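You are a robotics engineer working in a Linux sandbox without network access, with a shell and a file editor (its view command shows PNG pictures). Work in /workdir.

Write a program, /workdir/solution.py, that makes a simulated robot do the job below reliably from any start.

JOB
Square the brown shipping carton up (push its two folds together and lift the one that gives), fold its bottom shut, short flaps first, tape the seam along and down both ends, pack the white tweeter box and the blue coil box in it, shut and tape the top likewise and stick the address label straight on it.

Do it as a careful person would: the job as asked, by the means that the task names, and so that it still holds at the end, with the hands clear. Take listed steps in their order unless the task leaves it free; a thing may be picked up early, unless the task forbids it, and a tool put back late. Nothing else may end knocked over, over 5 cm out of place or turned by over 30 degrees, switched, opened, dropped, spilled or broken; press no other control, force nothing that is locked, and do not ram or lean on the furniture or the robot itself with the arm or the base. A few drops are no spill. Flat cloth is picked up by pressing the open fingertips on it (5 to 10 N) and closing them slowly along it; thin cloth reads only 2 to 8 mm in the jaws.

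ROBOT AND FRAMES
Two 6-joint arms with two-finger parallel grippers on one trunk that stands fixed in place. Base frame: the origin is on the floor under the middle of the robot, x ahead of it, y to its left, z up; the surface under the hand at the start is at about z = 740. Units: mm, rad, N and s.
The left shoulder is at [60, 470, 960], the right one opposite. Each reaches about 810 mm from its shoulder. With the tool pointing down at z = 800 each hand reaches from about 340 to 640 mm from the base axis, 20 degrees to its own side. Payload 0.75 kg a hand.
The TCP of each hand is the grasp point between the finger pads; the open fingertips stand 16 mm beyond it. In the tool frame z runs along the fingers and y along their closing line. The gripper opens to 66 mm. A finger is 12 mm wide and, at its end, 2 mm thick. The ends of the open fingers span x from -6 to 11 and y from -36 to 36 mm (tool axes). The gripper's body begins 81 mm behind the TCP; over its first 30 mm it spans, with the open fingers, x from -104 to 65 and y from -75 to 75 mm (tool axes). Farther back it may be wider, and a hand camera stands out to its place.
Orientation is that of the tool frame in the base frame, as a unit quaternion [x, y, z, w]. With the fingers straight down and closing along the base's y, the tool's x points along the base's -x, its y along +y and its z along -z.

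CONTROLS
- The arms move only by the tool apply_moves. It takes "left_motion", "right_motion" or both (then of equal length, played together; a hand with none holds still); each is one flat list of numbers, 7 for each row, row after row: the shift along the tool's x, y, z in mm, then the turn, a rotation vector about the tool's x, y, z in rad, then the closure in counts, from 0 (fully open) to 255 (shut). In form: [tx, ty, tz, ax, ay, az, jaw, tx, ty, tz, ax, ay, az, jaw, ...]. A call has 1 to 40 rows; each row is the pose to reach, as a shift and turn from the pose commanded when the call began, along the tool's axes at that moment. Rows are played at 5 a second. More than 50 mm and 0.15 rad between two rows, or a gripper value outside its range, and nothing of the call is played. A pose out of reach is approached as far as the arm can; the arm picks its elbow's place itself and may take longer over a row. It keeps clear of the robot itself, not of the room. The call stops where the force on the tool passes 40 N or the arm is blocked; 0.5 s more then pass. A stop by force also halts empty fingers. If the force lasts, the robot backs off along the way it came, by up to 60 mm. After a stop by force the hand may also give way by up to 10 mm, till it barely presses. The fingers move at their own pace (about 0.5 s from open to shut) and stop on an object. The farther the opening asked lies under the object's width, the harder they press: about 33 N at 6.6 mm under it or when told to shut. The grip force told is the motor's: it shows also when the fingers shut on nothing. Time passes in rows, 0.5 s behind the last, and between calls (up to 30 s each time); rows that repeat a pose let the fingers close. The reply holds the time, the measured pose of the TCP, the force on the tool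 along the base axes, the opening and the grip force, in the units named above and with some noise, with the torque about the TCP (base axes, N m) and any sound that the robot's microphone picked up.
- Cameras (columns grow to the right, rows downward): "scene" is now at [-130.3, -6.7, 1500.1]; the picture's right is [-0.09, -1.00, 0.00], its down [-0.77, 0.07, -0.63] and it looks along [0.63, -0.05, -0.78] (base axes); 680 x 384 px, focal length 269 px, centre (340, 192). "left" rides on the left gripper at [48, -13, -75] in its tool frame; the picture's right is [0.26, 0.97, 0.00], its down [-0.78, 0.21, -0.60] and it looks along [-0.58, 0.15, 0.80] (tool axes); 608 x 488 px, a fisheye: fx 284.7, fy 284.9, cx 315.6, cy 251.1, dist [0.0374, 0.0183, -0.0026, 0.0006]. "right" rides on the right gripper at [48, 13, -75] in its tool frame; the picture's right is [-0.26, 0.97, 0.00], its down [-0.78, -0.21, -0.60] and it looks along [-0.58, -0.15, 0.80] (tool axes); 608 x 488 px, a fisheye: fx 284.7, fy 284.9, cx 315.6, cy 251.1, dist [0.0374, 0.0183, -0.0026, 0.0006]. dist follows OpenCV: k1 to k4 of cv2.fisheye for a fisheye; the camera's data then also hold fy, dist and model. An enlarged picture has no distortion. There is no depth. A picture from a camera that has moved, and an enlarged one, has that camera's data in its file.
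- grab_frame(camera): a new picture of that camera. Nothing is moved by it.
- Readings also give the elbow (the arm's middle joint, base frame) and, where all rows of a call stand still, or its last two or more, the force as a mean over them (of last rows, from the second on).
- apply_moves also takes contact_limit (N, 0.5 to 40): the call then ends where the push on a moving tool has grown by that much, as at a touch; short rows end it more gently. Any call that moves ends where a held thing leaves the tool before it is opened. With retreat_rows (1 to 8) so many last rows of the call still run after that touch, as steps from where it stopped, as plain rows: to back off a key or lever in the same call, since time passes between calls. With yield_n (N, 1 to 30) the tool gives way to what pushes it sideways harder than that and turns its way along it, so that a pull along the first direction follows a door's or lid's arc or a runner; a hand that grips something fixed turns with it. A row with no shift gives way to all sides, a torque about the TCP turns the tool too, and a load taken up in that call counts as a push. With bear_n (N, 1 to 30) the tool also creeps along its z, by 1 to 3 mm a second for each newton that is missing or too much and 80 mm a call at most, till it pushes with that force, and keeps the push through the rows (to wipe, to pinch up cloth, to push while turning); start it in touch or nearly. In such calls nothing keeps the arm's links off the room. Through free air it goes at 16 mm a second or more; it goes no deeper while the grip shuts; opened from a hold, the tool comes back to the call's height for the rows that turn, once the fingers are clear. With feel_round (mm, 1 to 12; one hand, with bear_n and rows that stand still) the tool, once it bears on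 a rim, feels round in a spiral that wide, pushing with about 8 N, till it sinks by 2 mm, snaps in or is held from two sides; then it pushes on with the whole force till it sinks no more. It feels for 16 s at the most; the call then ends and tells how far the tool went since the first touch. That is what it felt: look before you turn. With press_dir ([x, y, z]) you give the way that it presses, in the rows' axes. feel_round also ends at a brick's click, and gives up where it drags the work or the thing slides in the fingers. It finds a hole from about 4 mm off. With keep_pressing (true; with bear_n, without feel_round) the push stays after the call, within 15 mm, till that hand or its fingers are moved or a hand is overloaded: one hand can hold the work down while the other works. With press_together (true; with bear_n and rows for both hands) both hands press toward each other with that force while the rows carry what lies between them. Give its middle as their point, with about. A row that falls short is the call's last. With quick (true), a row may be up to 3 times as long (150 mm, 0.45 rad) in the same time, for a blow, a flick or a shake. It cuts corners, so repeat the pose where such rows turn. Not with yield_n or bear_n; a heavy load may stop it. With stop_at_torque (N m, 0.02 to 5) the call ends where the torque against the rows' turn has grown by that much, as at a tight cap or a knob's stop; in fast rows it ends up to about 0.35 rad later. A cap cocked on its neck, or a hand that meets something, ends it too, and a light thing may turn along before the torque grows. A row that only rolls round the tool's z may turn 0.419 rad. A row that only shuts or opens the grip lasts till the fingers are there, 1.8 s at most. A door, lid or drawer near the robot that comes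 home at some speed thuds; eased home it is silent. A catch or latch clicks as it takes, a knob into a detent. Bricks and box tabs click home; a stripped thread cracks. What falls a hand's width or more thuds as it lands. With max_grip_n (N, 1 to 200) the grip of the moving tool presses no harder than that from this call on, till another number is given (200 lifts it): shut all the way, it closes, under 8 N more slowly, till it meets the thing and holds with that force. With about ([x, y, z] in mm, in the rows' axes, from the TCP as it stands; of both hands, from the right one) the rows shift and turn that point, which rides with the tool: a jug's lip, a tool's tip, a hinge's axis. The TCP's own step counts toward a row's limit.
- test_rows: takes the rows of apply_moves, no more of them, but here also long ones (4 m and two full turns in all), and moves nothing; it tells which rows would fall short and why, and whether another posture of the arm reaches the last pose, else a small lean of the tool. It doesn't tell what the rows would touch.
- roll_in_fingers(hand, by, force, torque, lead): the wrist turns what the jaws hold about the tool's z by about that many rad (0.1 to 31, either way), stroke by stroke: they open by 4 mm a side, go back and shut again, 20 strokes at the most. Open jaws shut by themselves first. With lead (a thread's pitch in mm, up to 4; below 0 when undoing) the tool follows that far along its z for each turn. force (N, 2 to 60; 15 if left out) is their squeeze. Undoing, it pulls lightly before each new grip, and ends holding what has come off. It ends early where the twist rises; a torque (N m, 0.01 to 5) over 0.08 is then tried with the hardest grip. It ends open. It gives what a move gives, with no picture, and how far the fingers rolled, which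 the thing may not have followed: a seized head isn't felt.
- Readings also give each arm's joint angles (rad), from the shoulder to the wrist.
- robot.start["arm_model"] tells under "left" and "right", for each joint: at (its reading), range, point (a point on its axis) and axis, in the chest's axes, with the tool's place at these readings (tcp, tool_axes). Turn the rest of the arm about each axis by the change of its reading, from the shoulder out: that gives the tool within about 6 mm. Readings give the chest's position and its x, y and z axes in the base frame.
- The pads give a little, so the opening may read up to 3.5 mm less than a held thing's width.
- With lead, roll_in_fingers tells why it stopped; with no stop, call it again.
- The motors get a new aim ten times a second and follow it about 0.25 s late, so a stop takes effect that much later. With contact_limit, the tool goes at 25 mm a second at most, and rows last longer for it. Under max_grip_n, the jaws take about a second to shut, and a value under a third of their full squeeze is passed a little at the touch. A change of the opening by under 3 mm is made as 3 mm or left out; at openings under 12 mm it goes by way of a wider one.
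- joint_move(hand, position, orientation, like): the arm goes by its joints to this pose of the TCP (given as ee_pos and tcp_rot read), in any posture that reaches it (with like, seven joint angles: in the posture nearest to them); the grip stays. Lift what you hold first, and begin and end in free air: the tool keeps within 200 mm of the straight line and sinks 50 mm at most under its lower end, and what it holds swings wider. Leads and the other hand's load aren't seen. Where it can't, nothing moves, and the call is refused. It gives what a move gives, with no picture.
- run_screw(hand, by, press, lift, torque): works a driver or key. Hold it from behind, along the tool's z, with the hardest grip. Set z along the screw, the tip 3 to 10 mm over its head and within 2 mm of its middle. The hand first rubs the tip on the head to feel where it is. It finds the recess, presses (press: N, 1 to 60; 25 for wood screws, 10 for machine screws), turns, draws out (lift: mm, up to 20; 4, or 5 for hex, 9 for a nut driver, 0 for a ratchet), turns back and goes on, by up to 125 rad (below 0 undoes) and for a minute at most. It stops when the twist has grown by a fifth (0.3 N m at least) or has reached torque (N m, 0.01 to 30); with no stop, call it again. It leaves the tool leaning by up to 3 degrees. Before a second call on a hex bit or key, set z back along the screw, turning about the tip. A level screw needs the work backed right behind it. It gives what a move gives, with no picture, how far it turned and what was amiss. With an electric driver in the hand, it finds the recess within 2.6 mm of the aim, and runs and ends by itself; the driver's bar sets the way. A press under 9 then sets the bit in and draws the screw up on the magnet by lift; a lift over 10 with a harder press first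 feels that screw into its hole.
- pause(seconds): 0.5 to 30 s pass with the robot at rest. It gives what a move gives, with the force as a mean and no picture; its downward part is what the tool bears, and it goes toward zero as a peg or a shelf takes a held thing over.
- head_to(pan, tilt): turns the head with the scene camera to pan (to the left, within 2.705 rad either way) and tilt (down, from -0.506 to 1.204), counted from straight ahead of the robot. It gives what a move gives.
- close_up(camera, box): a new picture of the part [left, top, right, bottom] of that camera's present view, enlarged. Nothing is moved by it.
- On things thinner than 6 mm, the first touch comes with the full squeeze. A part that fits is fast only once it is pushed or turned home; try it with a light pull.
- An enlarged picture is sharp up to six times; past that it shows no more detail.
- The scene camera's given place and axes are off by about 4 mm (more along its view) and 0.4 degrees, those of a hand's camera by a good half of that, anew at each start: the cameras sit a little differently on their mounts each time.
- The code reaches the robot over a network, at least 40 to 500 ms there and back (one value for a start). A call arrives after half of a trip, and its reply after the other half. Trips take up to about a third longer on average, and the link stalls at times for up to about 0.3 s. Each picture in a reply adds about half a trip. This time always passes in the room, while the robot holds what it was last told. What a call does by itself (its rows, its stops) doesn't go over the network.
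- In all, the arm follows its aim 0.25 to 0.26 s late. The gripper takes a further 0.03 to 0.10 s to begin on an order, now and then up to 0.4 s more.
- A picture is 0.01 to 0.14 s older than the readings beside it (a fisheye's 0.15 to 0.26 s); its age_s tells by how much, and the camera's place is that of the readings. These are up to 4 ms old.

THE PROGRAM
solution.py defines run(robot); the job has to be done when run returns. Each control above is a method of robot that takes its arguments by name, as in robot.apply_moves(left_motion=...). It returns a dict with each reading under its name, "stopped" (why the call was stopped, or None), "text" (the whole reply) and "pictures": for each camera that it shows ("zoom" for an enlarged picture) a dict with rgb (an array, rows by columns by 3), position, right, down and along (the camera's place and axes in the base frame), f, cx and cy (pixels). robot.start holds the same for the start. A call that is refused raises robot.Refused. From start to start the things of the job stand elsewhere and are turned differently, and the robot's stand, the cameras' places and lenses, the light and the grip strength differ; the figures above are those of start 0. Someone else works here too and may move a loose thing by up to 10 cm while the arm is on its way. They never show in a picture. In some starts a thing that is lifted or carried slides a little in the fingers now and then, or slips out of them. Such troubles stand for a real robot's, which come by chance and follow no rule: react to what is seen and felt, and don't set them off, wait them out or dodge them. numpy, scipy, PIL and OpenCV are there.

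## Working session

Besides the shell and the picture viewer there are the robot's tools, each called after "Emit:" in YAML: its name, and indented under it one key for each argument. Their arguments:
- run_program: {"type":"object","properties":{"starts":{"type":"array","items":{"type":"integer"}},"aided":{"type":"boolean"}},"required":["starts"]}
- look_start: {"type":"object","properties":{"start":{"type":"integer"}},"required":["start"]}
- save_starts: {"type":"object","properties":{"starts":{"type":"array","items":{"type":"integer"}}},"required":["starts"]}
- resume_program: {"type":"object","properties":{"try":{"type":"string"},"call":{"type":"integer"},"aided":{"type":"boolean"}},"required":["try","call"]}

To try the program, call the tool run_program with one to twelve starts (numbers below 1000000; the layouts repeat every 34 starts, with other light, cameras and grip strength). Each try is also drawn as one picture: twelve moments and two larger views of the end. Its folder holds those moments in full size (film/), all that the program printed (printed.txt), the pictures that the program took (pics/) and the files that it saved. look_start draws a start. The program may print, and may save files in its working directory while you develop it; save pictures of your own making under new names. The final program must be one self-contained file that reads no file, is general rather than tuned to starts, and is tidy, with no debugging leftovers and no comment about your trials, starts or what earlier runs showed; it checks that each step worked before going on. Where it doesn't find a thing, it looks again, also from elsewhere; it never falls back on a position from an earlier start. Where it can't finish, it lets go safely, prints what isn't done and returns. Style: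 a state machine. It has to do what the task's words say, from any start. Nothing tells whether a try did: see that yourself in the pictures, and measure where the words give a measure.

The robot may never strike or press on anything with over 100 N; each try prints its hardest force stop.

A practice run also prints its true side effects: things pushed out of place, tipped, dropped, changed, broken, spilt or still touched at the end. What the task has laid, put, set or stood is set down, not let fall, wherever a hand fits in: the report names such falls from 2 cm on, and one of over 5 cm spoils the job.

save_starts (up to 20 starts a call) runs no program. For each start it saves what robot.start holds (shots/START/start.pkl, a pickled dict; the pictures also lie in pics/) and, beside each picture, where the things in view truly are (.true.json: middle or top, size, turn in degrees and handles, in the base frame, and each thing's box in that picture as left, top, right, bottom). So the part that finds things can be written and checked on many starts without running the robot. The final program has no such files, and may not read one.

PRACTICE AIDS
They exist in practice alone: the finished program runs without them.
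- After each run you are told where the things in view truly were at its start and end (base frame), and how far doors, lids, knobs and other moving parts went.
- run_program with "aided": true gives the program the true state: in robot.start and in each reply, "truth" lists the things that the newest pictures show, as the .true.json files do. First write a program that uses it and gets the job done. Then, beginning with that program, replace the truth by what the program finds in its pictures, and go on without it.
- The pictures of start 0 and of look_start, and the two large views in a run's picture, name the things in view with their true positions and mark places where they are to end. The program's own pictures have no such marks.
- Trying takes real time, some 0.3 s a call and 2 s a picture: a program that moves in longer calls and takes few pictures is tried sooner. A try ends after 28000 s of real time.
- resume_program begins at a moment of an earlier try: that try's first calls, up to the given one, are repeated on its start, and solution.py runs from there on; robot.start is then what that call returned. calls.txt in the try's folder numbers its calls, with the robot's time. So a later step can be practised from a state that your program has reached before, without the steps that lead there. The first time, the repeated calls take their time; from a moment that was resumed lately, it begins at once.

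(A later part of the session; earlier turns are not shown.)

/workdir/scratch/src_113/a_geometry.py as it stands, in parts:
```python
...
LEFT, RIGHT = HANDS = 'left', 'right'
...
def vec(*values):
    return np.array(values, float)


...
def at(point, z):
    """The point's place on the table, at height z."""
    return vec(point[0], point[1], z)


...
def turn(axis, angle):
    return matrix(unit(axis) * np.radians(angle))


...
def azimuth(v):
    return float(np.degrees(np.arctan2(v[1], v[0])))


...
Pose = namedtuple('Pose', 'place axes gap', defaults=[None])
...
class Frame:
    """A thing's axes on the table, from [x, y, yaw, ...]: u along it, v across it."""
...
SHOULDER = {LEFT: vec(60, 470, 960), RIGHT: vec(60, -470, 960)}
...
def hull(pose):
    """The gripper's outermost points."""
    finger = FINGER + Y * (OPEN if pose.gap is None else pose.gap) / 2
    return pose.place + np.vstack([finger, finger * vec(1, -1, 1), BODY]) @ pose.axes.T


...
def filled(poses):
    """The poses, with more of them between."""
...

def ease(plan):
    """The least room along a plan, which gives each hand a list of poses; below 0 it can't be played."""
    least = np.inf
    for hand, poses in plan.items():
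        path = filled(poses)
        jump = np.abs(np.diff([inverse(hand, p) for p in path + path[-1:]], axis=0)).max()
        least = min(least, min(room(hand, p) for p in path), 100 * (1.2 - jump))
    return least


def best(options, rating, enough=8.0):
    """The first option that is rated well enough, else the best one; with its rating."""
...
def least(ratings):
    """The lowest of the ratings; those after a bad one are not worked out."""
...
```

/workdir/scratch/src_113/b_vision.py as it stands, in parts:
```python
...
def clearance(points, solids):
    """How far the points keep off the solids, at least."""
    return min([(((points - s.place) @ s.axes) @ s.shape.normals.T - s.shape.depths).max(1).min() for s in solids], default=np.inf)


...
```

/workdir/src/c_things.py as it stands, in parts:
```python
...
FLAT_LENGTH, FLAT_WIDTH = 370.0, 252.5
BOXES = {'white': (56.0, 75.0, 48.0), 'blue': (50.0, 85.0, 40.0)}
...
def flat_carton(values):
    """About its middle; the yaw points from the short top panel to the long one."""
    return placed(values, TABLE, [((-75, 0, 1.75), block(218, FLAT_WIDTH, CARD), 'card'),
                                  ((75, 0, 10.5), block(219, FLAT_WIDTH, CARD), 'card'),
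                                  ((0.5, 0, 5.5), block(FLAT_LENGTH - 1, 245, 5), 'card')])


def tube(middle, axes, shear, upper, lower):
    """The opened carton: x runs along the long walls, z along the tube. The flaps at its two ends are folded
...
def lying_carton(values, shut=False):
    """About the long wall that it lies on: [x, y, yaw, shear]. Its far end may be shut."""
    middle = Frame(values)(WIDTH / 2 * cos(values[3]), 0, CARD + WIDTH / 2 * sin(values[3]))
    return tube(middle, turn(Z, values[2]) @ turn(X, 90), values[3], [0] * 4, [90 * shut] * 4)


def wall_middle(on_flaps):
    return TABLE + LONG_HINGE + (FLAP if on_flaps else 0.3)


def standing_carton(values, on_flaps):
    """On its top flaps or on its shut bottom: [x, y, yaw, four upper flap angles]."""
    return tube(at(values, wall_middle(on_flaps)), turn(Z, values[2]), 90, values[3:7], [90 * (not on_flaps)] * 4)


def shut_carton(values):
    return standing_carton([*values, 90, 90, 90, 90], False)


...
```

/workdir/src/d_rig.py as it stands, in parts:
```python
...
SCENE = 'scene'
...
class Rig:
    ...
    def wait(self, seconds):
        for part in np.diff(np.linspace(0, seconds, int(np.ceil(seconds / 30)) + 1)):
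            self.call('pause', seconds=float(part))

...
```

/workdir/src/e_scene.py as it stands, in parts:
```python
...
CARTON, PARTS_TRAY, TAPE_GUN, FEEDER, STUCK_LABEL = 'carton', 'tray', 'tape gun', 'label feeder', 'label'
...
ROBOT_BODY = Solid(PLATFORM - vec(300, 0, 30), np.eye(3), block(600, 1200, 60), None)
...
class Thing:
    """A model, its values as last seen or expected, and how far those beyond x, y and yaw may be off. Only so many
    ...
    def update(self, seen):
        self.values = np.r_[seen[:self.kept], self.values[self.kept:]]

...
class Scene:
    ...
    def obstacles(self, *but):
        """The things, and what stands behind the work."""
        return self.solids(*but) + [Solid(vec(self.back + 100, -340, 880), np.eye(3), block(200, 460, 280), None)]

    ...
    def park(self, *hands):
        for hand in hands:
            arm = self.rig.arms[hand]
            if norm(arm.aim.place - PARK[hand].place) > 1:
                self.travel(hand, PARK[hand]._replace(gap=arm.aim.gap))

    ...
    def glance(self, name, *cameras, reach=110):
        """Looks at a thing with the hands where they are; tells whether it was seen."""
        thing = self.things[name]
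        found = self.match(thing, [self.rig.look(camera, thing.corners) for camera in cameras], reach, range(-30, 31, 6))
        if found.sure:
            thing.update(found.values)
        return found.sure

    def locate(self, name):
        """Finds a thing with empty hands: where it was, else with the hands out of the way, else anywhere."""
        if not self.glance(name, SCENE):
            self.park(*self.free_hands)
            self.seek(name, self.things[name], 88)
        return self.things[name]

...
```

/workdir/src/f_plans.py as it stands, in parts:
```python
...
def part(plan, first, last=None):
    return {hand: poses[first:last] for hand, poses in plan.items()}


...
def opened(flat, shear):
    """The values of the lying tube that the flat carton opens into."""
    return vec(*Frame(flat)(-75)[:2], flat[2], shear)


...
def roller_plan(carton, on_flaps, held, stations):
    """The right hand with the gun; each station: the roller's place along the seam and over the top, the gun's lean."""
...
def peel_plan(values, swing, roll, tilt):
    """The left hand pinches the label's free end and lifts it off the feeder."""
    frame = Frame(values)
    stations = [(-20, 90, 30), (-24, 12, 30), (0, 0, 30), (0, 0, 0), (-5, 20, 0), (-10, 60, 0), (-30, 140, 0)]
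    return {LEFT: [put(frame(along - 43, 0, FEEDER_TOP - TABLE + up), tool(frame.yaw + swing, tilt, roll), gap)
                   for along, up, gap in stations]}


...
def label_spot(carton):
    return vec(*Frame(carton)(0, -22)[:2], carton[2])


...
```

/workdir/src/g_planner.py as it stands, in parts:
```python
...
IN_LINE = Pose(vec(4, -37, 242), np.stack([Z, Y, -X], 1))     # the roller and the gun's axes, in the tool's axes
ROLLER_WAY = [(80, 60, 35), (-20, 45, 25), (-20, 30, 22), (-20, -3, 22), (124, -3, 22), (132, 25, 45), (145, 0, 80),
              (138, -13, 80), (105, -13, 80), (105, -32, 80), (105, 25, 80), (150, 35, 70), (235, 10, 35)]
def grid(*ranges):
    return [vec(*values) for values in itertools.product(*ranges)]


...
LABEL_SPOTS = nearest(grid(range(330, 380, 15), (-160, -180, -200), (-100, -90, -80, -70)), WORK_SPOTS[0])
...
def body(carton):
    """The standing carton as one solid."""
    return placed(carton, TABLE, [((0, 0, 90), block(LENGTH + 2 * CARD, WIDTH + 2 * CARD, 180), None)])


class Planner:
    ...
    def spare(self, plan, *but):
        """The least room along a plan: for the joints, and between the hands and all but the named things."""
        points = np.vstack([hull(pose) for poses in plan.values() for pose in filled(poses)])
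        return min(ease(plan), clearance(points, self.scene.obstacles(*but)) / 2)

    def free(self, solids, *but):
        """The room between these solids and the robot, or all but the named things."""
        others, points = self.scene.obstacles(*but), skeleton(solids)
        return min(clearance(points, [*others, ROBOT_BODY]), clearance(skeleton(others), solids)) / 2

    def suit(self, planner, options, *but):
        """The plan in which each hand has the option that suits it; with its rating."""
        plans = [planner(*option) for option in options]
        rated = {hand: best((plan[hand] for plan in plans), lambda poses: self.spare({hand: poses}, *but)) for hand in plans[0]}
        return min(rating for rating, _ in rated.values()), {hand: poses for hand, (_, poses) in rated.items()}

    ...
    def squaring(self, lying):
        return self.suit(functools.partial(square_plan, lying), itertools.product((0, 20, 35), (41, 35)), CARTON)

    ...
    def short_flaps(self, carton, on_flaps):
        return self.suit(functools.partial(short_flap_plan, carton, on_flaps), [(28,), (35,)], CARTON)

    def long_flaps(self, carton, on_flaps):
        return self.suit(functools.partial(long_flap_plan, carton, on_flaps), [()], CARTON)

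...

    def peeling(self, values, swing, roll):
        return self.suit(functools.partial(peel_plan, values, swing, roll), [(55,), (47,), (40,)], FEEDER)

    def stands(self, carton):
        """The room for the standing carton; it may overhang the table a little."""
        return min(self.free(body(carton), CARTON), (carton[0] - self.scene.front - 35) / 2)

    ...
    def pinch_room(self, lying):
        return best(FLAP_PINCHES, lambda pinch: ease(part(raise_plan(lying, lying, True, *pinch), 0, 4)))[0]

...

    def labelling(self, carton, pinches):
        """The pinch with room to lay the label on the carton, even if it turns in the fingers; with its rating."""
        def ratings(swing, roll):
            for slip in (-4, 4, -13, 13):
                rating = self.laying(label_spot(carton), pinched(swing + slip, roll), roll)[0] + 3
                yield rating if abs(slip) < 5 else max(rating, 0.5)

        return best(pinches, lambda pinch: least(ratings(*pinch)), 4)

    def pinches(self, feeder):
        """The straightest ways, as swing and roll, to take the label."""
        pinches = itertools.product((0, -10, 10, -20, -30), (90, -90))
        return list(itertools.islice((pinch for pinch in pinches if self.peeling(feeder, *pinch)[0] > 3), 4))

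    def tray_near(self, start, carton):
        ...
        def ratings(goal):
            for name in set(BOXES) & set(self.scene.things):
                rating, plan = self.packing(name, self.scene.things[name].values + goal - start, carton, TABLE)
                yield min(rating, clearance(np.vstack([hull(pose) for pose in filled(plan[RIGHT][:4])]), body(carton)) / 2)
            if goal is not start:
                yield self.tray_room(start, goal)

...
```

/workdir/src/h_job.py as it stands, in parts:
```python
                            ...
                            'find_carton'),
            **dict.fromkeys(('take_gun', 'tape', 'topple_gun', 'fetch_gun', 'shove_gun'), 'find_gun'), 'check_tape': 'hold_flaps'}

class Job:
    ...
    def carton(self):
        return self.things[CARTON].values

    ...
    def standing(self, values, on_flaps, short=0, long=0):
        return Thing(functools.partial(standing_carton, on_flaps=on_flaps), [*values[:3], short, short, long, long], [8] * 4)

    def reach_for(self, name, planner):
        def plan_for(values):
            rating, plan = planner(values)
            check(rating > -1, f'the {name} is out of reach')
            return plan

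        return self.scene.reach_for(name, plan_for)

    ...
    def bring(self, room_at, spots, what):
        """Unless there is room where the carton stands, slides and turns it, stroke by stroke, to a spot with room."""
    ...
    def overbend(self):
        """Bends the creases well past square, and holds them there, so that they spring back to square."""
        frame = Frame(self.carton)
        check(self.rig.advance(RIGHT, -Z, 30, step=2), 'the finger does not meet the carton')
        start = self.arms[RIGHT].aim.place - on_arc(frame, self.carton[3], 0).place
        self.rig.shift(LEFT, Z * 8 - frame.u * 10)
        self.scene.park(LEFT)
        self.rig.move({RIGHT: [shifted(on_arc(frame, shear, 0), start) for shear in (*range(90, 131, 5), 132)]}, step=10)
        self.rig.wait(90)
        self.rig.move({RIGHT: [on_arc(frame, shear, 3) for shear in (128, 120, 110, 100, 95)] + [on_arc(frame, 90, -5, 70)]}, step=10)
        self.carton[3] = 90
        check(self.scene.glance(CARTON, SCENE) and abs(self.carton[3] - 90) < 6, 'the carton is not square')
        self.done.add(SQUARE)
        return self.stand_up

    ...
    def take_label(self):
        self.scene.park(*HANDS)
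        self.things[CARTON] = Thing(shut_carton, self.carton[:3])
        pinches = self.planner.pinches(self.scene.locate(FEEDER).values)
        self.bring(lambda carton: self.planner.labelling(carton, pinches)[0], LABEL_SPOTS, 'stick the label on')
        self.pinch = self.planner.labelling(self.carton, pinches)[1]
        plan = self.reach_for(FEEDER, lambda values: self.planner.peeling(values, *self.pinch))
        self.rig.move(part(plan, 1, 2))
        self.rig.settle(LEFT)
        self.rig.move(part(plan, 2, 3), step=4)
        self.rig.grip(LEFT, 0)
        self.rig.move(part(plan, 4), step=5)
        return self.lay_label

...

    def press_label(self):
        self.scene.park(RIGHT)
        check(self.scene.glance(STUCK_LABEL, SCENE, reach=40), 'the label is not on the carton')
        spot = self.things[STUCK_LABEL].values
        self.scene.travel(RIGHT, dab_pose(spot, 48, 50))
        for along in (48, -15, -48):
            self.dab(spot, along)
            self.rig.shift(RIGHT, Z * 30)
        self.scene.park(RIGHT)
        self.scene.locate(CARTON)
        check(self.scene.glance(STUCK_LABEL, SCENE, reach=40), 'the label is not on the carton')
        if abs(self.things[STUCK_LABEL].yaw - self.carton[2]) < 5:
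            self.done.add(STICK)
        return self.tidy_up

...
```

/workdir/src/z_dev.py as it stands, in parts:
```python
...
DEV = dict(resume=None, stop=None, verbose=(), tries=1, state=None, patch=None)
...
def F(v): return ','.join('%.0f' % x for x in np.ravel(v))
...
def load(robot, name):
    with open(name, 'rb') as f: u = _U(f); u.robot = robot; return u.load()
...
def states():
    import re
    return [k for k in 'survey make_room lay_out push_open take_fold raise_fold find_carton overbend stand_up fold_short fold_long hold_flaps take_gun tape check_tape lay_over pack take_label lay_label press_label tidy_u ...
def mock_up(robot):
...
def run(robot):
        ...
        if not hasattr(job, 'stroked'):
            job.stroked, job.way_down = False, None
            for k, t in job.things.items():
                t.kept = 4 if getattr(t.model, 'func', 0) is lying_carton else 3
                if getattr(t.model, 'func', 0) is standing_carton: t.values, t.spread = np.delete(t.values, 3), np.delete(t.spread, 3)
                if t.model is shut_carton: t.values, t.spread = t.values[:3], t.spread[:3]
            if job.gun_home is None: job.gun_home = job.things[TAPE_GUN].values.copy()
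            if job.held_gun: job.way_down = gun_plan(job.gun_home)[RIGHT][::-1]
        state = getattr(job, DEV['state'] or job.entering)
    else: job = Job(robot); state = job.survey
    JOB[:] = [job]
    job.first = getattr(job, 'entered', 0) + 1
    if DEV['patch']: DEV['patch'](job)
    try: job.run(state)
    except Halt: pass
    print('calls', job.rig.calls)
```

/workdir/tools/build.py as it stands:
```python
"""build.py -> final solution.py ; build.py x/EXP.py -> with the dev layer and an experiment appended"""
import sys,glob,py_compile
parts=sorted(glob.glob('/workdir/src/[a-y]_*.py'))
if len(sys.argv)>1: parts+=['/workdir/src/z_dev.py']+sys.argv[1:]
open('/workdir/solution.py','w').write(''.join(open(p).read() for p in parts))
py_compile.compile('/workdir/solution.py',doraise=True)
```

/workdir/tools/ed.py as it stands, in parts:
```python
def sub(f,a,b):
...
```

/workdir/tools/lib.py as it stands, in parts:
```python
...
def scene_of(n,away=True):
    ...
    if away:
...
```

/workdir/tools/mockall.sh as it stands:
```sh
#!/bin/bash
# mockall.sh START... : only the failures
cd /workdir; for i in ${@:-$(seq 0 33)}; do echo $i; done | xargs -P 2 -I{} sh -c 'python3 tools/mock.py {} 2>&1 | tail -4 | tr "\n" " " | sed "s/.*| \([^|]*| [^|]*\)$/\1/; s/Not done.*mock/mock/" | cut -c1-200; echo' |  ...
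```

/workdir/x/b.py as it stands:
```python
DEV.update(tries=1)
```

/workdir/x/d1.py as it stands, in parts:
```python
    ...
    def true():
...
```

```bash
cd /workdir; cp -r src scratch/src_123; cat tools/ed.py; cd tools; python3 - <<'E'
from ed import *
sub(C, '''    """On its top flaps or on its shut bottom: [x, y, yaw, four upper flap angles]."""
    return tube(at(values, wall_middle(on_flaps)), turn(Z, values[2]), 90, values[3:7], [90 * (not on_flaps)] * 4)
''', '''    """On its top flaps or on its shut bottom: [x, y, yaw, four upper flap angles, shear]. Folded flaps keep it square."""
    shear = values[7] if on_flaps and values[3] < 45 else 90
    return tube(at(values, wall_middle(on_flaps)), turn(Z, values[2]), shear, values[3:7], [90 * (not on_flaps)] * 4)
''')
sub(J, "[*values[:3], short, short, long, long], [8] * 4)", "[*values[:3], short, short, long, long, 90], [8, 8, 8, 8, 5])")
sub(J, "self.rig.wait(90)", "self.rig.wait(135)")
sub(J, "abs(self.carton[3] - 90) < 6, 'the carton is not square'", "abs(self.carton[3] - 93) < 8, 'the carton is not square'")
sub(G, '''    def peeling(self, values, swing, roll):
        return self.suit(functools.partial(peel_plan, values, swing, roll), [(55,), (47,), (40,)], FEEDER)
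''', '''    def peeling(self, values, swing, roll, *solids):
        """The way to take the label, clear of these solids in place of the carton."""
        def rating(plan):
            return min(self.spare(plan, FEEDER, CARTON), clearance(swept(plan), [ROBOT_BODY, *solids]) / 2)

        return best((peel_plan(values, swing, roll, tilt) for tilt in (55, 47, 40)), rating)
''')
sub(G, '''        points = np.vstack([hull(pose) for poses in plan.values() for pose in filled(poses)])
        return min(ease(plan), clearance(points, self.scene.obstacles(*but)) / 2)
''', '''        return min(ease(plan), clearance(swept(plan), self.scene.obstacles(*but)) / 2)
''')
sub(G, "clearance(np.vstack([hull(pose) for pose in filled(plan[RIGHT][:4])]), body(carton)) / 2", "clearance(swept(part(plan, 0, 4)), body(carton)) / 2")
sub(A, '''def ease(plan):''', '''def swept(plan):
    """The grippers' outermost points along a plan, which gives each hand a list of poses."""
    return np.vstack([hull(pose) for poses in plan.values() for pose in filled(poses)])


def ease(plan):''')
sub(A, '"""The least room along a plan, which gives each hand a list of poses; below 0 it can\'t be played."""', '"""The least room along a plan; below 0 it can\'t be played."""')
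sub(G, '''    def labelling(self, carton, pinches):
        """The pinch with room to lay the label on the carton, even if it turns in the fingers; with its rating."""
        def ratings(swing, roll):
''', '''    def labelling(self, carton, feeder, pinches):
        """The pinch with room to take the label beside the carton and to lay it on, even if it turns in the fingers;
        with its rating."""
        def ratings(swing, roll):
            yield self.peeling(feeder, swing, roll, *shut_carton(carton))[0] - 2
''')
sub(J, '''        pinches = self.planner.pinches(self.scene.locate(FEEDER).values)
        self.bring(lambda carton: self.planner.labelling(carton, pinches)[0], LABEL_SPOTS, 'stick the label on')
        self.pinch = self.planner.labelling(self.carton, pinches)[1]
        plan = self.reach_for(FEEDER, lambda values: self.planner.peeling(values, *self.pinch))
''', '''        feeder = self.scene.locate(FEEDER).values
        labelling = functools.partial(self.planner.labelling, feeder=feeder, pinches=self.planner.pinches(feeder))
        self.bring(lambda carton: labelling(carton)[0], LABEL_SPOTS, 'stick the label on')
        self.pinch = labelling(self.carton)[1]
        plan = self.reach_for(FEEDER, lambda values: self.planner.peeling(values, *self.pinch, *self.things[CARTON].solids))
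''')
sub('z_dev.py', "        state = getattr(job, DEV['state'] or job.entering)", """        for t in job.things.values():
            if getattr(t.model, 'func', 0) is standing_carton and len(t.values) == 7: t.values, t.spread = np.r_[t.values, 90], np.r_[t.spread, 5]
        state = getattr(job, DEV['state'] or job.entering)""")
E
cd ..; cat > scratch/t_c.py <<'E'
import sys,re; sys.path.insert(0,'/workdir/tools')
from lib import *
for n in range(34):
    sc,pl=scene_of(n); fe=sc.things[FEEDER].values
    for k in BOXES: del sc.things[k]
    sc.things[CARTON]=Thing(shut_carton,vec(max(345,sc.front+40),-185,-92))
    t=time.time(); pins=pl.pinches(fe)
    lab=functools.partial(pl.labelling,feeder=fe,pinches=pins)
    here=lab(sc.things[CARTON].values)
    r,spot=best(LABEL_SPOTS,lambda spot: least(f(spot) for f in (pl.stands,lambda c:lab(c)[0])))
    print(n,F(fe),'front',sc.front,pins,'here %.1f'%here[0],here[1],'best %.1f'%r,F(spot),lab(spot)[1],'%.0fs'%(time.time()-t))
E
python3 scratch/t_c.py
```

```text
def sub(f,a,b):
    f='/workdir/src/'+f;s=open(f).read();assert s.count(a)==1,(f,a,s.count(a));open(f,'w').write(s.replace(a,b))
def cut(f,a,b,new):
    """replace from the start of a up to the start of b"""
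    f='/workdir/src/'+f;s=open(f).read();assert s.count(a)==1,(f,a,s.count(a));i=s.index(a);j=s.index(b,i+1) if b else len(s);open(f,'w').write(s[:i]+new+s[j:])
A,B,C,D,E,P,G,J='a_geometry.py b_vision.py c_things.py d_rig.py e_scene.py f_plans.py g_planner.py h_job.py'.split()
0 518,11,-8 front 205.0 [(0, 90), (-10, 90), (-10, -90), (10, 90)] here 4.9 (0, 90) best 9.3 345,-200,-90 (10, 90) 0s
1 487,66,-2 front 205.0 [(0, 90), (0, -90), (-10, 90), (10, 90)] here 4.9 (0, 90) best 9.3 345,-200,-90 (10, 90) 0s
2 606,-27,-13 front 315.0 [(0, 90), (0, -90), (-10, 90), (-10, -90)] here 7.1 (0, -90) best 7.6 375,-180,-80 (0, 90) 1s
3 473,86,1 front 205.0 [(0, 90), (0, -90), (-10, 90), (-10, -90)] here 4.9 (0, 90) best 8.5 345,-160,-90 (0, 90) 1s
4 461,-99,10 front 205.0 [(-20, 90), (-30, 90), (-30, -90)] here -2.6 (-30, 90) best -5.2 330,-180,-90 (-30, 90) 0s
5 584,92,-28 front 315.0 [(0, 90), (0, -90), (10, 90), (10, -90)] here 5.8 (10, 90) best 8.0 375,-180,-100 (10, -90) 1s
6 547,42,8 front 275.0 [(0, 90), (-10, 90), (10, 90), (-20, 90)] here 4.9 (0, 90) best 8.2 345,-160,-90 (0, 90) 1s
7 509,70,-20 front 205.0 [(0, 90), (-10, 90), (-10, -90), (10, 90)] here 4.9 (0, 90) best 9.3 345,-200,-90 (10, 90) 0s
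8 513,36,2 front 205.0 [(0, 90), (-10, 90), (10, 90), (-20, 90)] here 4.9 (0, 90) best 9.3 345,-200,-90 (10, 90) 0s
9 515,49,-15 front 205.0 [(0, 90), (-10, 90), (-10, -90), (10, 90)] here 4.9 (0, 90) best 9.3 345,-200,-90 (10, 90) 0s
10 508,36,-10 front 205.0 [(0, 90), (-10, 90), (-10, -90), (10, 90)] here 4.9 (0, 90) best 9.3 345,-200,-90 (10, 90) 0s
11 556,-23,5 front 265.0 [(0, 90), (-10, 90), (-10, -90), (-20, 90)] here 0.5 (-10, 90) best 3.9 375,-200,-70 (-10, 90) 5s
12 465,41,7 front 205.0 [(0, 90), (0, -90), (-10, 90), (10, 90)] here 4.9 (0, 90) best 9.3 345,-200,-90 (10, 90) 0s
13 490,-5,7 front 205.0 [(0, 90), (-10, 90), (10, 90), (-20, 90)] here 0.5 (-10, 90) best 6.9 345,-200,-80 (0, 90) 3s
14 508,-14,-11 front 225.0 [(0, 90), (-10, 90), (-10, -90), (10, 90)] here 4.9 (0, 90) best 9.3 345,-200,-90 (10, 90) 0s
15 498,46,27 front 225.0 [(-10, 90), (-20, 90), (-30, 90)] here 0.5 (-10, 90) best 8.5 345,-200,-70 (-10, 90) 3s
16 494,20,-20 front 205.0 [(0, 90), (-10, 90), (-10, -90), (10, 90)] here 4.9 (0, 90) best 9.3 345,-200,-90 (10, 90) 0s
17 499,25,0 front 205.0 [(0, 90), (-10, 90), (10, 90), (-20, 90)] here 4.9 (0, 90) best 9.3 345,-200,-90 (10, 90) 0s
18 462,3,2 front 220.0 [(0, 90), (-10, 90), (10, 90), (-20, 90)] here 4.9 (0, 90) best 9.4 330,-180,-80 (0, 90) 2s
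19 549,-25,0 front 255.0 [(0, 90), (-10, 90), (-10, -90), (-20, 90)] here 1.6 (0, 90) best 6.9 330,-180,-90 (-10, -90) 4s
20 512,-11,0 front 205.0 [(0, 90), (-10, 90), (-10, -90), (10, 90)] here 4.9 (0, 90) best 6.9 345,-200,-80 (0, 90) 3s
21 510,22,16 front 205.0 [(0, 90), (-10, 90), (-20, 90), (-30, 90)] here 0.5 (-10, 90) best 8.4 345,-180,-70 (-20, 90) 3s
22 510,32,-3 front 205.0 [(0, 90), (-10, 90), (10, 90), (-20, 90)] here 4.9 (0, 90) best 9.3 345,-200,-90 (10, 90) 0s
23 527,36,2 front 205.0 [(0, 90), (-10, 90), (10, 90), (-20, 90)] here 4.9 (0, 90) best 9.3 345,-200,-90 (10, 90) 0s
24 568,2,13 front 315.0 [(-10, 90), (-20, 90), (-20, -90), (-30, 90)] here -1.0 (-10, 90) best 5.8 375,-180,-70 (-20, -90) 2s
25 499,-25,0 front 205.0 [(0, 90), (-10, 90), (10, 90), (-20, 90)] here 0.7 (0, 90) best 7.7 345,-200,-70 (-10, 90) 3s
26 519,7,4 front 205.0 [(0, 90), (-10, 90), (10, 90), (-20, 90)] here 4.9 (0, 90) best 9.0 360,-180,-70 (-10, 90) 3s
27 507,14,-33 front 205.0 [(0, 90), (0, -90), (10, 90), (10, -90)] here 4.9 (0, 90) best 7.0 345,-200,-100 (10, -90) 3s
28 502,72,17 front 205.0 [(0, 90), (0, -90), (-10, 90), (10, 90)] here 4.9 (0, 90) best 9.3 345,-200,-90 (10, 90) 0s
29 510,5,8 front 205.0 [(0, 90), (-10, 90), (10, 90), (-20, 90)] here 3.6 (0, 90) best 6.9 345,-200,-80 (0, 90) 4s
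30 517,-3,-9 front 205.0 [(0, 90), (-10, 90), (-10, -90), (10, 90)] here 4.9 (0, 90) best 9.3 345,-200,-90 (10, 90) 0s
31 530,-18,-8 front 270.0 [(0, 90), (0, -90), (-10, 90), (-10, -90)] here 4.9 (0, 90) best 8.8 375,-180,-80 (0, 90) 3s
32 515,-22,-14 front 205.0 [(0, 90), (0, -90), (-10, 90), (-10, -90)] here 4.9 (0, 90) best 9.7 330,-180,-80 (0, 90) 2s
33 507,-16,-1 front 230.0 [(0, 90), (-10, 90), (-10, -90), (10, 90)] here 4.9 (0, 90) best 6.9 345,-200,-80 (0, 90) 4s
```

```bash
cd /workdir; ls runs/123_start109 | grep -v "fit\|^m\|held"; python3 - <<'E'
import cv2
a=cv2.imread('/workdir/runs/123_start109/film.png'); print(a.shape)
h,w=a.shape[:2]
cv2.imwrite('/workdir/scratch/m.png',a[int(h*0.55):])
E
```

```text
calls.txt
film
film.png
log.txt
pics
printed.txt
solution.py
(1000, 1280, 3)
```

View /workdir/scratch/m.png

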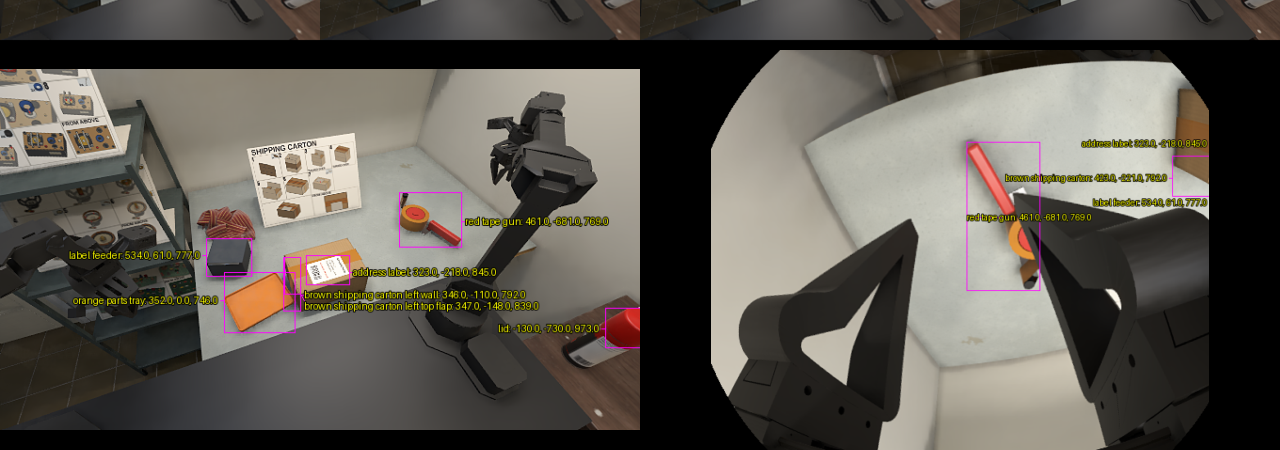

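```bash
cd /workdir; cd tools; python3 - <<'E'
from ed import *
sub(J, """**dict.fromkeys(('take_gun', 'tape', 'topple_gun', 'fetch_gun', 'shove_gun'), 'find_gun'), 'check_tape': 'hold_flaps'}""",
"""**dict.fromkeys(('take_gun', 'tape', 'topple_gun', 'fetch_gun', 'shove_gun'), 'find_gun'), 'check_tape': 'hold_flaps',
            **dict.fromkeys(('take_label', 'lay_label'), 'find_label')}""")
sub(J, '''        labelling = functools.partial(self.planner.labelling, feeder=feeder, pinches=self.planner.pinches(feeder))
''', '''        pinches = collections.deque(self.planner.pinches(feeder))
        pinches.rotate(-self.attempt)
        labelling = functools.partial(self.planner.labelling, feeder=feeder, pinches=pinches)
''')
sub(J, '''    def press_label(self):
''', '''    def find_label(self):
        """Looks whether the label is still on the feeder, or on the carton by now; else it should be in the hand."""
        self.scene.park(*HANDS)
        if self.scene.glance(FEEDER, SCENE) or not self.pinch:
            return self.take_label
        self.things[STUCK_LABEL] = Thing(stuck_label, label_spot(self.scene.locate(CARTON).values))
        if self.scene.glance(STUCK_LABEL, SCENE, reach=40):
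            return self.press_label
        del self.things[STUCK_LABEL]
        return self.lay_label

    def press_label(self):
''')
sub('z_dev.py', "find_gun topple_gun", "find_label find_gun topple_gun")
E
cd ..; ls shots/4/pics; python3 - <<'E'
import json
for t in json.load(open('/workdir/shots/4/pics/000_scene.true.json'))['things']: print({k:v for k,v in t.items() if k!='box'})
E
python3 - <<'E'
import cv2
a=cv2.imread('/workdir/shots/4/pics/000_scene.png'); cv2.imwrite('/workdir/scratch/m.png',cv2.resize(a,None,fx=2,fy=2,interpolation=cv2.INTER_CUBIC))
E
```

```text
000_left.json
000_left.png
000_left.true.json
000_right.json
000_right.png
000_right.true.json
000_scene.json
000_scene.png
000_scene.true.json
{'name': 'brown shipping carton', 'centre': [342.0, -371.0, 742.0], 'size': [220.0, 101.0, 4.0], 'yaw': -65.0, 'tilt': 0, 'foot_top_z': [740.0, 743.0]}
{'name': 'white tweeter box', 'centre': [304.0, -81.0, 769.0], 'size': [56.0, 75.0, 48.0], 'yaw': 77.0, 'tilt': 0, 'foot_top_z': [745.0, 793.0]}
{'name': 'brown shipping carton inside', 'top': [301.0, -390.0, 818.0], 'size': [208.0, 138.0], 'yaw': -65.0}
{'name': 'blue coil box', 'centre': [322.0, 7.0, 765.0], 'size': [50.0, 85.0, 40.0], 'yaw': 81.0, 'tilt': 0, 'foot_top_z': [745.0, 785.0]}
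{'name': 'address label', 'centre': [461.0, -99.0, 815.0], 'size': [76.0, 114.0, 0.0], 'yaw': -80.0, 'tilt': 0, 'foot_top_z': [814.0, 816.0]}
{'name': 'orange parts tray', 'centre': [313.0, -37.0, 746.0], 'size': [190.0, 140.0, 13.0], 'yaw': 79.0, 'tilt': 0, 'foot_top_z': [740.0, 753.0]}
{'name': 'brown shipping carton left wall', 'centre': [327.0, -340.0, 748.0], 'moves': 'turns', 'axis': [-0.9, -0.43, 0.0], 'pivot': [359.0, -408.0, 749.0], 'now': 2.0, 'shut_open': [90.0, 0.0]}
{'name': 'brown shipping carton back wall', 'centre': [405.0, -507.0, 751.0], 'moves': 'turns', 'axis': [-0.9, -0.43, 0.0], 'pivot': [452.0, -607.0, 749.0], 'now': 178.0, 'shut_open': [90.0, 0.0]}
{'name': 'brown shipping carton front bottom flap', 'centre': [261.0, -409.0, 742.0], 'handles': [[219.0, -390.0, 742.0]], 'moves': 'turns', 'axis': [-0.43, 0.9, 0.0], 'pivot': [296.0, -393.0, 742.0], 'now': 0.0, 'shut_open': [90.0, 0.0]}
{'name': 'brown shipping carton left bottom flap', 'centre': [250.0, -376.0, 748.0], 'handles': [[233.0, -410.0, 749.0]], 'moves': 'turns', 'axis': [0.43, -0.9, 0.03], 'pivot': [284.0, -360.0, 748.0], 'now': 0.0, 'shut_open': [90.0, 0.0]}
{'name': 'brown shipping carton front top flap', 'centre': [422.0, -334.0, 742.0], 'handles': [[449.0, -321.0, 742.0]], 'moves': 'turns', 'axis': [0.43, -0.9, 0.0], 'pivot': [387.0, -350.0, 742.0], 'now': 0.0, 'shut_open': [90.0, 0.0]}
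{'name': 'brown shipping carton left top flap', 'centre': [403.0, -304.0, 748.0], 'handles': [[430.0, -291.0, 748.0]], 'moves': 'turns', 'axis': [-0.43, 0.9, -0.03], 'pivot': [369.0, -320.0, 748.0], 'now': 0.0, 'shut_open': [90.0, 0.0]}
{'name': 'brown shipping carton back bottom flap', 'centre': [325.0, -545.0, 751.0], 'handles': [[313.0, -590.0, 751.0]], 'moves': 'turns', 'axis': [0.43, -0.9, 0.0], 'pivot': [360.0, -529.0, 751.0], 'now': 0.0, 'shut_open': [90.0, 0.0]}
{'name': 'brown shipping carton back top flap', 'centre': [486.0, -469.0, 751.0], 'handles': [[513.0, -457.0, 751.0]], 'moves': 'turns', 'axis': [-0.43, 0.9, 0.0], 'pivot': [451.0, -486.0, 751.0], 'now': 0.0, 'shut_open': [90.0, 0.0]}
{'name': 'label feeder', 'centre': [487.0, -94.0, 777.0], 'size': [120.0, 118.0, 75.0], 'yaw': -80.0, 'tilt': 0, 'foot_top_z': [740.0, 815.0]}
{'name': 'red tape gun', 'centre': [345.0, -723.0, 769.0], 'size': [307.0, 125.0, 58.0], 'yaw': 5.0, 'tilt': 0, 'foot_top_z': [740.0, 798.0], 'handles': [[254.0, -748.0, 769.0]]}
```

View /workdir/scratch/m.png

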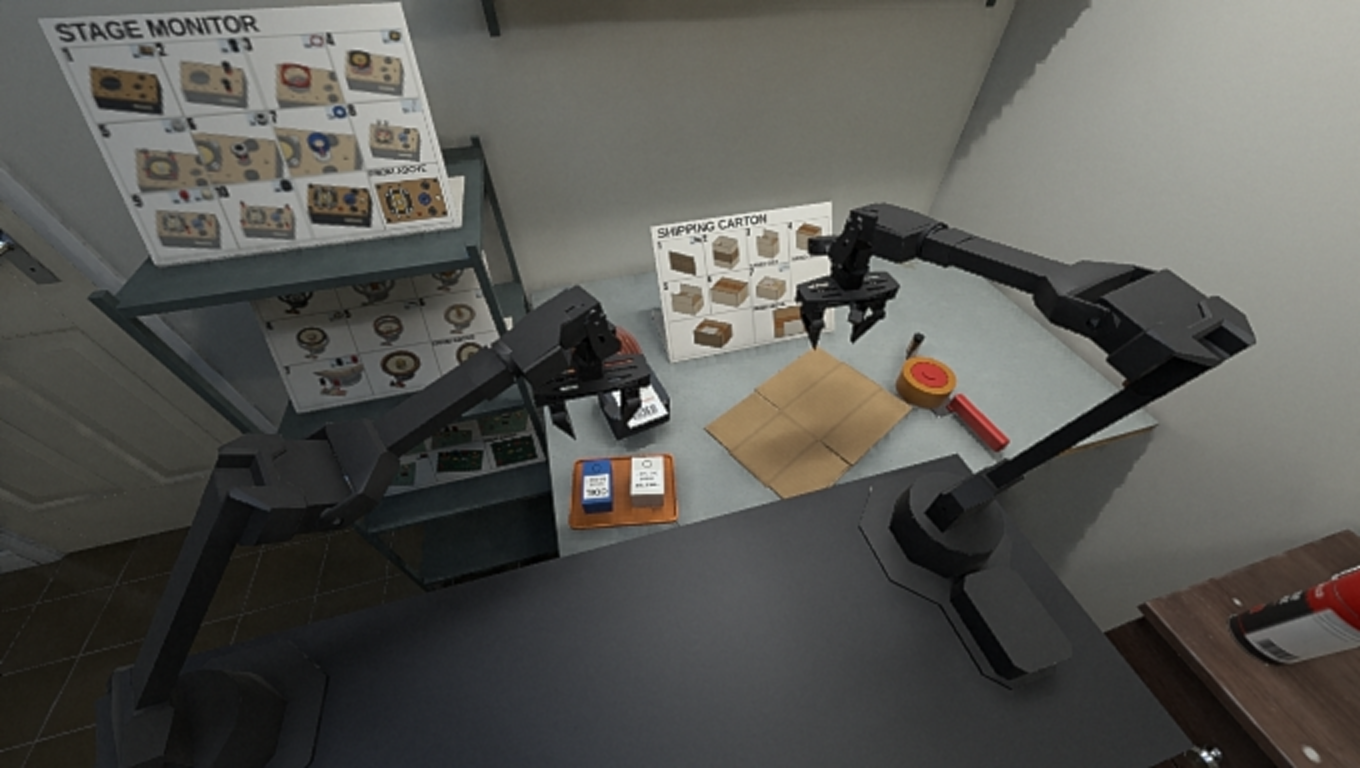

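```bash
cd /workdir; cat > scratch/t_d.py <<'E'
import sys,re; sys.path.insert(0,'/workdir/tools')
from lib import *
sc,pl=scene_of(4); print({k:F(t.values) for k,t in sc.things.items()}, sc.front, sc.left, sc.back)
def flat_parts(flat):
    return [31 - abs(flat[2] - azimuth(Frame(flat)(-FLAT_LENGTH / 2) - SHOULDER[LEFT])), (flat[0] - sc.front - 70) / 2, pl.free(flat_carton(flat), CARTON), pl.free(lying_carton(opened(flat, 134)), CARTON), pl.pinch_room(opened(flat, 90)), pl.squaring(opened(flat, 0))[0]]
R=sorted(((min(p),F(s),F(p)) for s in grid(range(310, 440, 20), range(-440, -300, 15), (-96,-88, -80, -72, -64)) for p in [flat_parts(s)]),reverse=True)
for r in R[:6]: print('flat',r)
def work_parts(c,on):
    return [pl.stands(c), pl.long_flaps(c,on)[0], pl.short_flaps(c,on)[0]]+[ease(roller_plan(c, on, Pose(pivot @ IN_LINE.place, pivot @ IN_LINE.axes), ROLLER_WAY)) for pivot in (turn(Y, -2), turn(Y, 13))]
for on in (True,False):
    R=sorted(((min(p),F(s),F(p)) for s in grid(range(288, 360, 12), range(-250, -170, 10), (-78,-85,-92,-99)) for p in [work_parts(s,on)]),reverse=True)
    for r in R[:5]: print('work',on,r)
E
python3 scratch/t_d.py; grep -n "see\|STATE" runs/123_start106/log.txt | cut -c1-150 | tail -22
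```

```text
{'carton': '373,-439,-65', 'tray': '313,-1,79', 'white': '304,-45,77', 'blue': '322,43,81', 'tape gun': '254,-748,5', 'label feeder': '461,-99,10'} 205.0 80.0 590.0
flat (np.float64(0.42857040866908835), '350,-365,-80', '19,38,3,1,10,0')
flat (np.float64(0.022315256875298672), '350,-335,-80', '19,38,0,0,9,0')
flat (np.float64(-0.371091936251414), '330,-395,-88', '12,28,11,-0,10,1')
flat (np.float64(-0.5811349604191791), '350,-395,-80', '20,38,12,0,10,-1')
flat (np.float64(-0.5865368715163015), '310,-395,-88', '13,18,10,-1,10,1')
flat (np.float64(-0.5865368715163015), '310,-380,-88', '13,18,10,-1,9,1')
work True (np.float64(-0.03081364906773132), '324,-220,-92', '-0,10,10,0,9')
work True (np.float64(-0.4017401622375095), '312,-220,-92', '1,13,13,-0,8')
work True (np.float64(-0.8702843960705816), '324,-230,-92', '0,4,4,-1,8')
work True (np.float64(-0.9830094136047809), '300,-220,-92', '2,14,11,-1,5')
work True (np.float64(-1.3884829655762934), '312,-230,-92', '5,7,8,-1,7')
work False (np.float64(4.894827987922426), '300,-240,-92', '11,14,5,7,5')
work False (np.float64(3.836986420776093), '312,-240,-85', '9,5,4,4,13')
work False (np.float64(3.7423793995978816), '324,-240,-85', '6,6,5,4,13')
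work False (np.float64(3.530712168887174), '312,-240,-92', '6,12,4,7,9')
work False (np.float64(3.199572983526707), '300,-240,-85', '8,3,5,4,12')
339:  see 643 carton 349,-404,-76 0.94/173 bw=178 lw=2 C 335,-332,742 y-76 t0 I 291,-343,818
344:  see 654 carton 356,-376,-76 0.79/127 bw=178 lw=2 C 342,-306,742 y-76 t0 I 299,-317,818
345:  see 655 carton 356,-378,-76 0.91/147 bw=178 lw=2 C 342,-306,742 y-76 t0 I 299,-317,818
347:  see 658 carton 356,-378,-76 0.95/191 bw=178 lw=2 C 342,-306,742 y-76 t0 I 299,-317,818
352:  see 669 carton 350,-379,-76 0.81/114 bw=178 lw=2 C 336,-309,742 y-76 t0 I 293,-319,818
353:  see 670 carton 350,-379,-76 0.81/119 bw=178 lw=2 C 336,-309,742 y-76 t0 I 293,-319,818
355:  see 673 carton 351,-381,-76 0.93/181 bw=178 lw=2 C 336,-309,742 y-76 t0 I 293,-319,818
360:  see 683 carton 351,-378,-76 0.82/117 bw=178 lw=2 C 337,-308,742 y-76 t0 I 294,-319,818
361:  see 684 carton 351,-378,-76 0.81/124 bw=178 lw=2 C 337,-308,742 y-76 t0 I 294,-319,818
363:  see 687 carton 352,-380,-77 0.92/183 bw=178 lw=2 C 337,-308,742 y-76 t0 I 294,-319,818
368:  see 698 carton 352,-379,-76 0.82/116 bw=178 lw=2 C 338,-308,742 y-76 t0 I 294,-318,818
369:  see 699 carton 351,-378,-76 0.81/124 bw=178 lw=2 C 338,-308,742 y-76 t0 I 294,-318,818
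371:  see 702 carton 351,-379,-76 0.87/174 bw=178 lw=2 C 338,-308,742 y-76 t0 I 294,-318,818
376:  see 713 carton 353,-379,-76 0.87/128 bw=178 lw=2 C 339,-308,742 y-76 t0 I 295,-318,818
377:  see 714 carton 352,-379,-76 0.86/133 bw=178 lw=2 C 339,-308,742 y-76 t0 I 295,-318,818
379:  see 717 carton 352,-379,-77 0.88/173 bw=178 lw=2 C 339,-308,742 y-76 t0 I 295,-318,818
384:  see 727 carton 353,-378,-76 0.85/126 bw=178 lw=2 C 339,-308,742 y-76 t0 I 296,-318,818
385:  see 728 carton 353,-378,-76 0.85/133 bw=178 lw=2 C 339,-308,742 y-76 t0 I 296,-318,818
387:  see 731 carton 353,-379,-77 0.95/189 bw=178 lw=2 C 339,-308,742 y-76 t0 I 296,-318,818
392:  see 741 carton 352,-379,-76 0.81/116 bw=178 lw=2 C 338,-309,742 y-76 t0 I 295,-320,818
393:  see 742 carton 352,-380,-76 0.81/127 bw=178 lw=2 C 338,-309,742 y-76 t0 I 295,-320,818
395:  see 745 carton 353,-381,-76 0.93/186 bw=178 lw=2 C 338,-309,742 y-76 t0 I 295,-320,818
```

```bash
cd /workdir; python3 tools/build.py x/b.py; tools/mockall.sh 19 11 24 27 2>&1 | tail -12 | cut -c1-250; cat > x/a.py <<'E'
DEV.update(tries=2, marks={'123_start107/m272': dict(stop=['hold_flaps']), '123_start107/m234': dict(stop=['hold_flaps'])})
E
python3 tools/build.py x/a.py
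```

```text
ok19(392) ok11(376) ok27(373) ok24(390) 
```

Emit:
resume_program:
  try: "123_start107"
  call: 272
  aided: true

```text
start 107: the program ran to its end; ended at 733 s after 55 calls; force stops 0; side effects: none; picture: runs/124_start107/film.png
truly, at the start (base frame, mm): brown shipping carton middle [470.0, -226.0, 742.0], turned -53.0 degrees; white tweeter box middle [432.0, 103.0, 769.0], turned -88.0 degrees; brown shipping carton inside top [434.0, -253.0, 818.0], turned -53.0 degrees; blue coil box middle [438.0, 13.0, 765.0], turned -84.0 degrees; address label middle [584.0, 92.0, 815.0], turned -118.0 degrees; orange parts tray middle [435.0, 58.0, 746.0], turned -86.0 degrees; brown shipping carton left bottom flap middle [381.0, -249.0, 748.0], turned to 0.0 degrees (shut 90.0, open 0.0); brown shipping carton left wall middle [449.0, -198.0, 748.0], turned to 2.0 degrees (shut 90.0, open 0.0); brown shipping carton front bottom flap middle [399.0, -280.0, 742.0], turned to 0.0 degrees (shut 90.0, open 0.0); label feeder middle [607.0, 79.0, 777.0], turned -118.0 degrees; brown shipping carton left top flap middle [517.0, -147.0, 748.0], turned to 0.0 degrees (shut 90.0, open 0.0); brown shipping carton front top flap middle [541.0, -173.0, 742.0], turned to 0.0 degrees (shut 90.0, open 0.0); brown shipping carton back bottom flap middle [489.0, -400.0, 751.0], turned to 0.0 degrees (shut 90.0, open 0.0); brown shipping carton back wall middle [560.0, -347.0, 751.0], turned to 178.0 degrees (shut 90.0, open 0.0); brown shipping carton back top flap middle [631.0, -293.0, 751.0], turned to 0.0 degrees (shut 90.0, open 0.0)
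truly, at the end (base frame, mm): brown shipping carton middle [288.0, -141.0, 862.0], turned -94.0 degrees; white tweeter box middle [430.0, 151.0, 769.0], turned -88.0 degrees; brown shipping carton inside top [363.0, -146.0, 909.0], turned -94.0 degrees; blue coil box middle [435.0, 62.0, 765.0], turned -85.0 degrees; address label middle [584.0, 92.0, 815.0], turned -118.0 degrees; brown shipping carton back bottom flap middle [409.0, -151.0, 940.0], turned to 52.6 degrees (shut 90.0, open 0.0); brown shipping carton front bottom flap middle [316.0, -143.0, 937.0], turned to 52.1 degrees (shut 90.0, open 0.0); brown shipping carton left bottom flap middle [368.0, -74.0, 911.0], turned to 89.6 degrees (shut 90.0, open 0.0); brown shipping carton left wall middle [373.0, -35.0, 864.0], turned to 89.5 degrees (shut 90.0, open 0.0); brown shipping carton back wall middle [441.0, -153.0, 867.0], turned to 90.5 degrees (shut 90.0, open 0.0); brown shipping carton right bottom flap middle [358.0, -221.0, 912.0], turned to 87.5 degrees (shut 90.0, open 0.0); brown shipping carton right wall middle [357.0, -259.0, 864.0], turned to 89.5 degrees (shut 90.0, open 0.0); brown shipping carton left top flap middle [375.0, -37.0, 780.0], turned to 2.2 degrees (shut 90.0, open 0.0); brown shipping carton back top flap middle [444.0, -153.0, 778.0], turned to 1.2 degrees (shut 90.0, open 0.0); brown shipping carton front top flap middle [291.0, -141.0, 773.0], turned to 0.4 degrees (shut 90.0, open 0.0); brown shipping carton right top flap middle [360.0, -258.0, 779.0], turned to 1.1 degrees (shut 90.0, open 0.0)
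truly, parts that move: brown shipping carton left bottom flap turns from 90 (shut) to 0 (open) degrees: 0 at the start, 0 to 159.9 on the way, 89.6 at the end; brown shipping carton left wall turns from 90 (shut) to 0 (open) degrees: 2 at the start, 2 to 135 on the way, 89.5 at the end; brown shipping carton front bottom flap turns from 90 (shut) to 0 (open) degrees: 0 at the start, 0 to 90.4 on the way, 52.1 at the end; brown shipping carton left top flap turns from 90 (shut) to 0 (open) degrees: 0 at the start, 0 to 3.9 on the way, 2.2 at the end; brown shipping carton front top flap turns from 90 (shut) to 0 (open) degrees: 0 at the start, 0 to 3.2 on the way, 0.4 at the end; brown shipping carton back bottom flap turns from 90 (shut) to 0 (open) degrees: 0 at the start, -35.4 to 90.4 on the way, 52.6 at the end; brown shipping carton back wall turns from 90 (shut) to 0 (open) degrees: 178 at the start, 45 to 178 on the way, 90.5 at the end; brown shipping carton back top flap turns from 90 (shut) to 0 (open) degrees: 0 at the start, -0.4 to 1.6 on the way, 1.2 at the end
123_start107/m272 miss 0.4
fold_short 272 | fold_long 309 | hold_flaps 327 | calls 327
```

Emit:
resume_program:
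  try: "123_start107"
  call: 234
  aided: true

```text
start 107: the program ran to its end; ended at 626 s after 23 calls; force stops 0; side effects: none; picture: runs/125_start107/film.png
truly, at the start (base frame, mm): brown shipping carton middle [470.0, -226.0, 742.0], turned -53.0 degrees; white tweeter box middle [432.0, 103.0, 769.0], turned -88.0 degrees; brown shipping carton inside top [434.0, -253.0, 818.0], turned -53.0 degrees; blue coil box middle [438.0, 13.0, 765.0], turned -84.0 degrees; address label middle [584.0, 92.0, 815.0], turned -118.0 degrees; orange parts tray middle [435.0, 58.0, 746.0], turned -86.0 degrees; brown shipping carton left bottom flap middle [381.0, -249.0, 748.0], turned to 0.0 degrees (shut 90.0, open 0.0); brown shipping carton left wall middle [449.0, -198.0, 748.0], turned to 2.0 degrees (shut 90.0, open 0.0); brown shipping carton front bottom flap middle [399.0, -280.0, 742.0], turned to 0.0 degrees (shut 90.0, open 0.0); label feeder middle [607.0, 79.0, 777.0], turned -118.0 degrees; brown shipping carton left top flap middle [517.0, -147.0, 748.0], turned to 0.0 degrees (shut 90.0, open 0.0); brown shipping carton front top flap middle [541.0, -173.0, 742.0], turned to 0.0 degrees (shut 90.0, open 0.0); brown shipping carton back bottom flap middle [489.0, -400.0, 751.0], turned to 0.0 degrees (shut 90.0, open 0.0); brown shipping carton back wall middle [560.0, -347.0, 751.0], turned to 178.0 degrees (shut 90.0, open 0.0); brown shipping carton back top flap middle [631.0, -293.0, 751.0], turned to 0.0 degrees (shut 90.0, open 0.0)
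truly, at the end (base frame, mm): brown shipping carton middle [216.0, -828.0, 126.0], turned -66.0 degrees; white tweeter box middle [430.0, 151.0, 769.0], turned -88.0 degrees; brown shipping carton inside top [145.0, -860.0, 82.0], turned -66.0 degrees; blue coil box middle [435.0, 62.0, 765.0], turned -85.0 degrees; address label middle [584.0, 92.0, 815.0], turned -118.0 degrees; lid middle [-30.0, -730.0, 973.0], turned 90.0 degrees; spray can middle [-30.0, -730.0, 889.0], turned 90.0 degrees; orange parts tray middle [432.0, 107.0, 746.0], turned -87.0 degrees; red tape gun middle [581.0, -659.0, 769.0], turned 6.0 degrees; glue bottle middle [-30.0, -930.0, 887.0], turned -180.0 degrees
truly, parts that move: brown shipping carton left bottom flap turns from 90 (shut) to 0 (open) degrees: 0 at the start, 0 to 0 on the way, 0 at the end; brown shipping carton left wall turns from 90 (shut) to 0 (open) degrees: 2 at the start, 2 to 135 on the way, 102.3 at the end; brown shipping carton front bottom flap turns from 90 (shut) to 0 (open) degrees: 0 at the start, 0 to 0 on the way, 0 at the end; brown shipping carton left top flap turns from 90 (shut) to 0 (open) degrees: 0 at the start, 0 to 0 on the way, 0 at the end; brown shipping carton front top flap turns from 90 (shut) to 0 (open) degrees: 0 at the start, 0 to 0.9 on the way, 0.9 at the end; brown shipping carton back bottom flap turns from 90 (shut) to 0 (open) degrees: 0 at the start, 0 to 0.1 on the way, 0.1 at the end; brown shipping carton back wall turns from 90 (shut) to 0 (open) degrees: 178 at the start, 45 to 178 on the way, 77.7 at the end; brown shipping carton back top flap turns from 90 (shut) to 0 (open) degrees: 0 at the start, 0 to 0.1 on the way, 0.1 at the end
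123_start107/m234 miss 0.4
overbend 234 | overbend: the carton is not square
find_carton 250 | take_fold 256 | lay_out 256 | lay_out: there is no room to move the carton
calls 257
```

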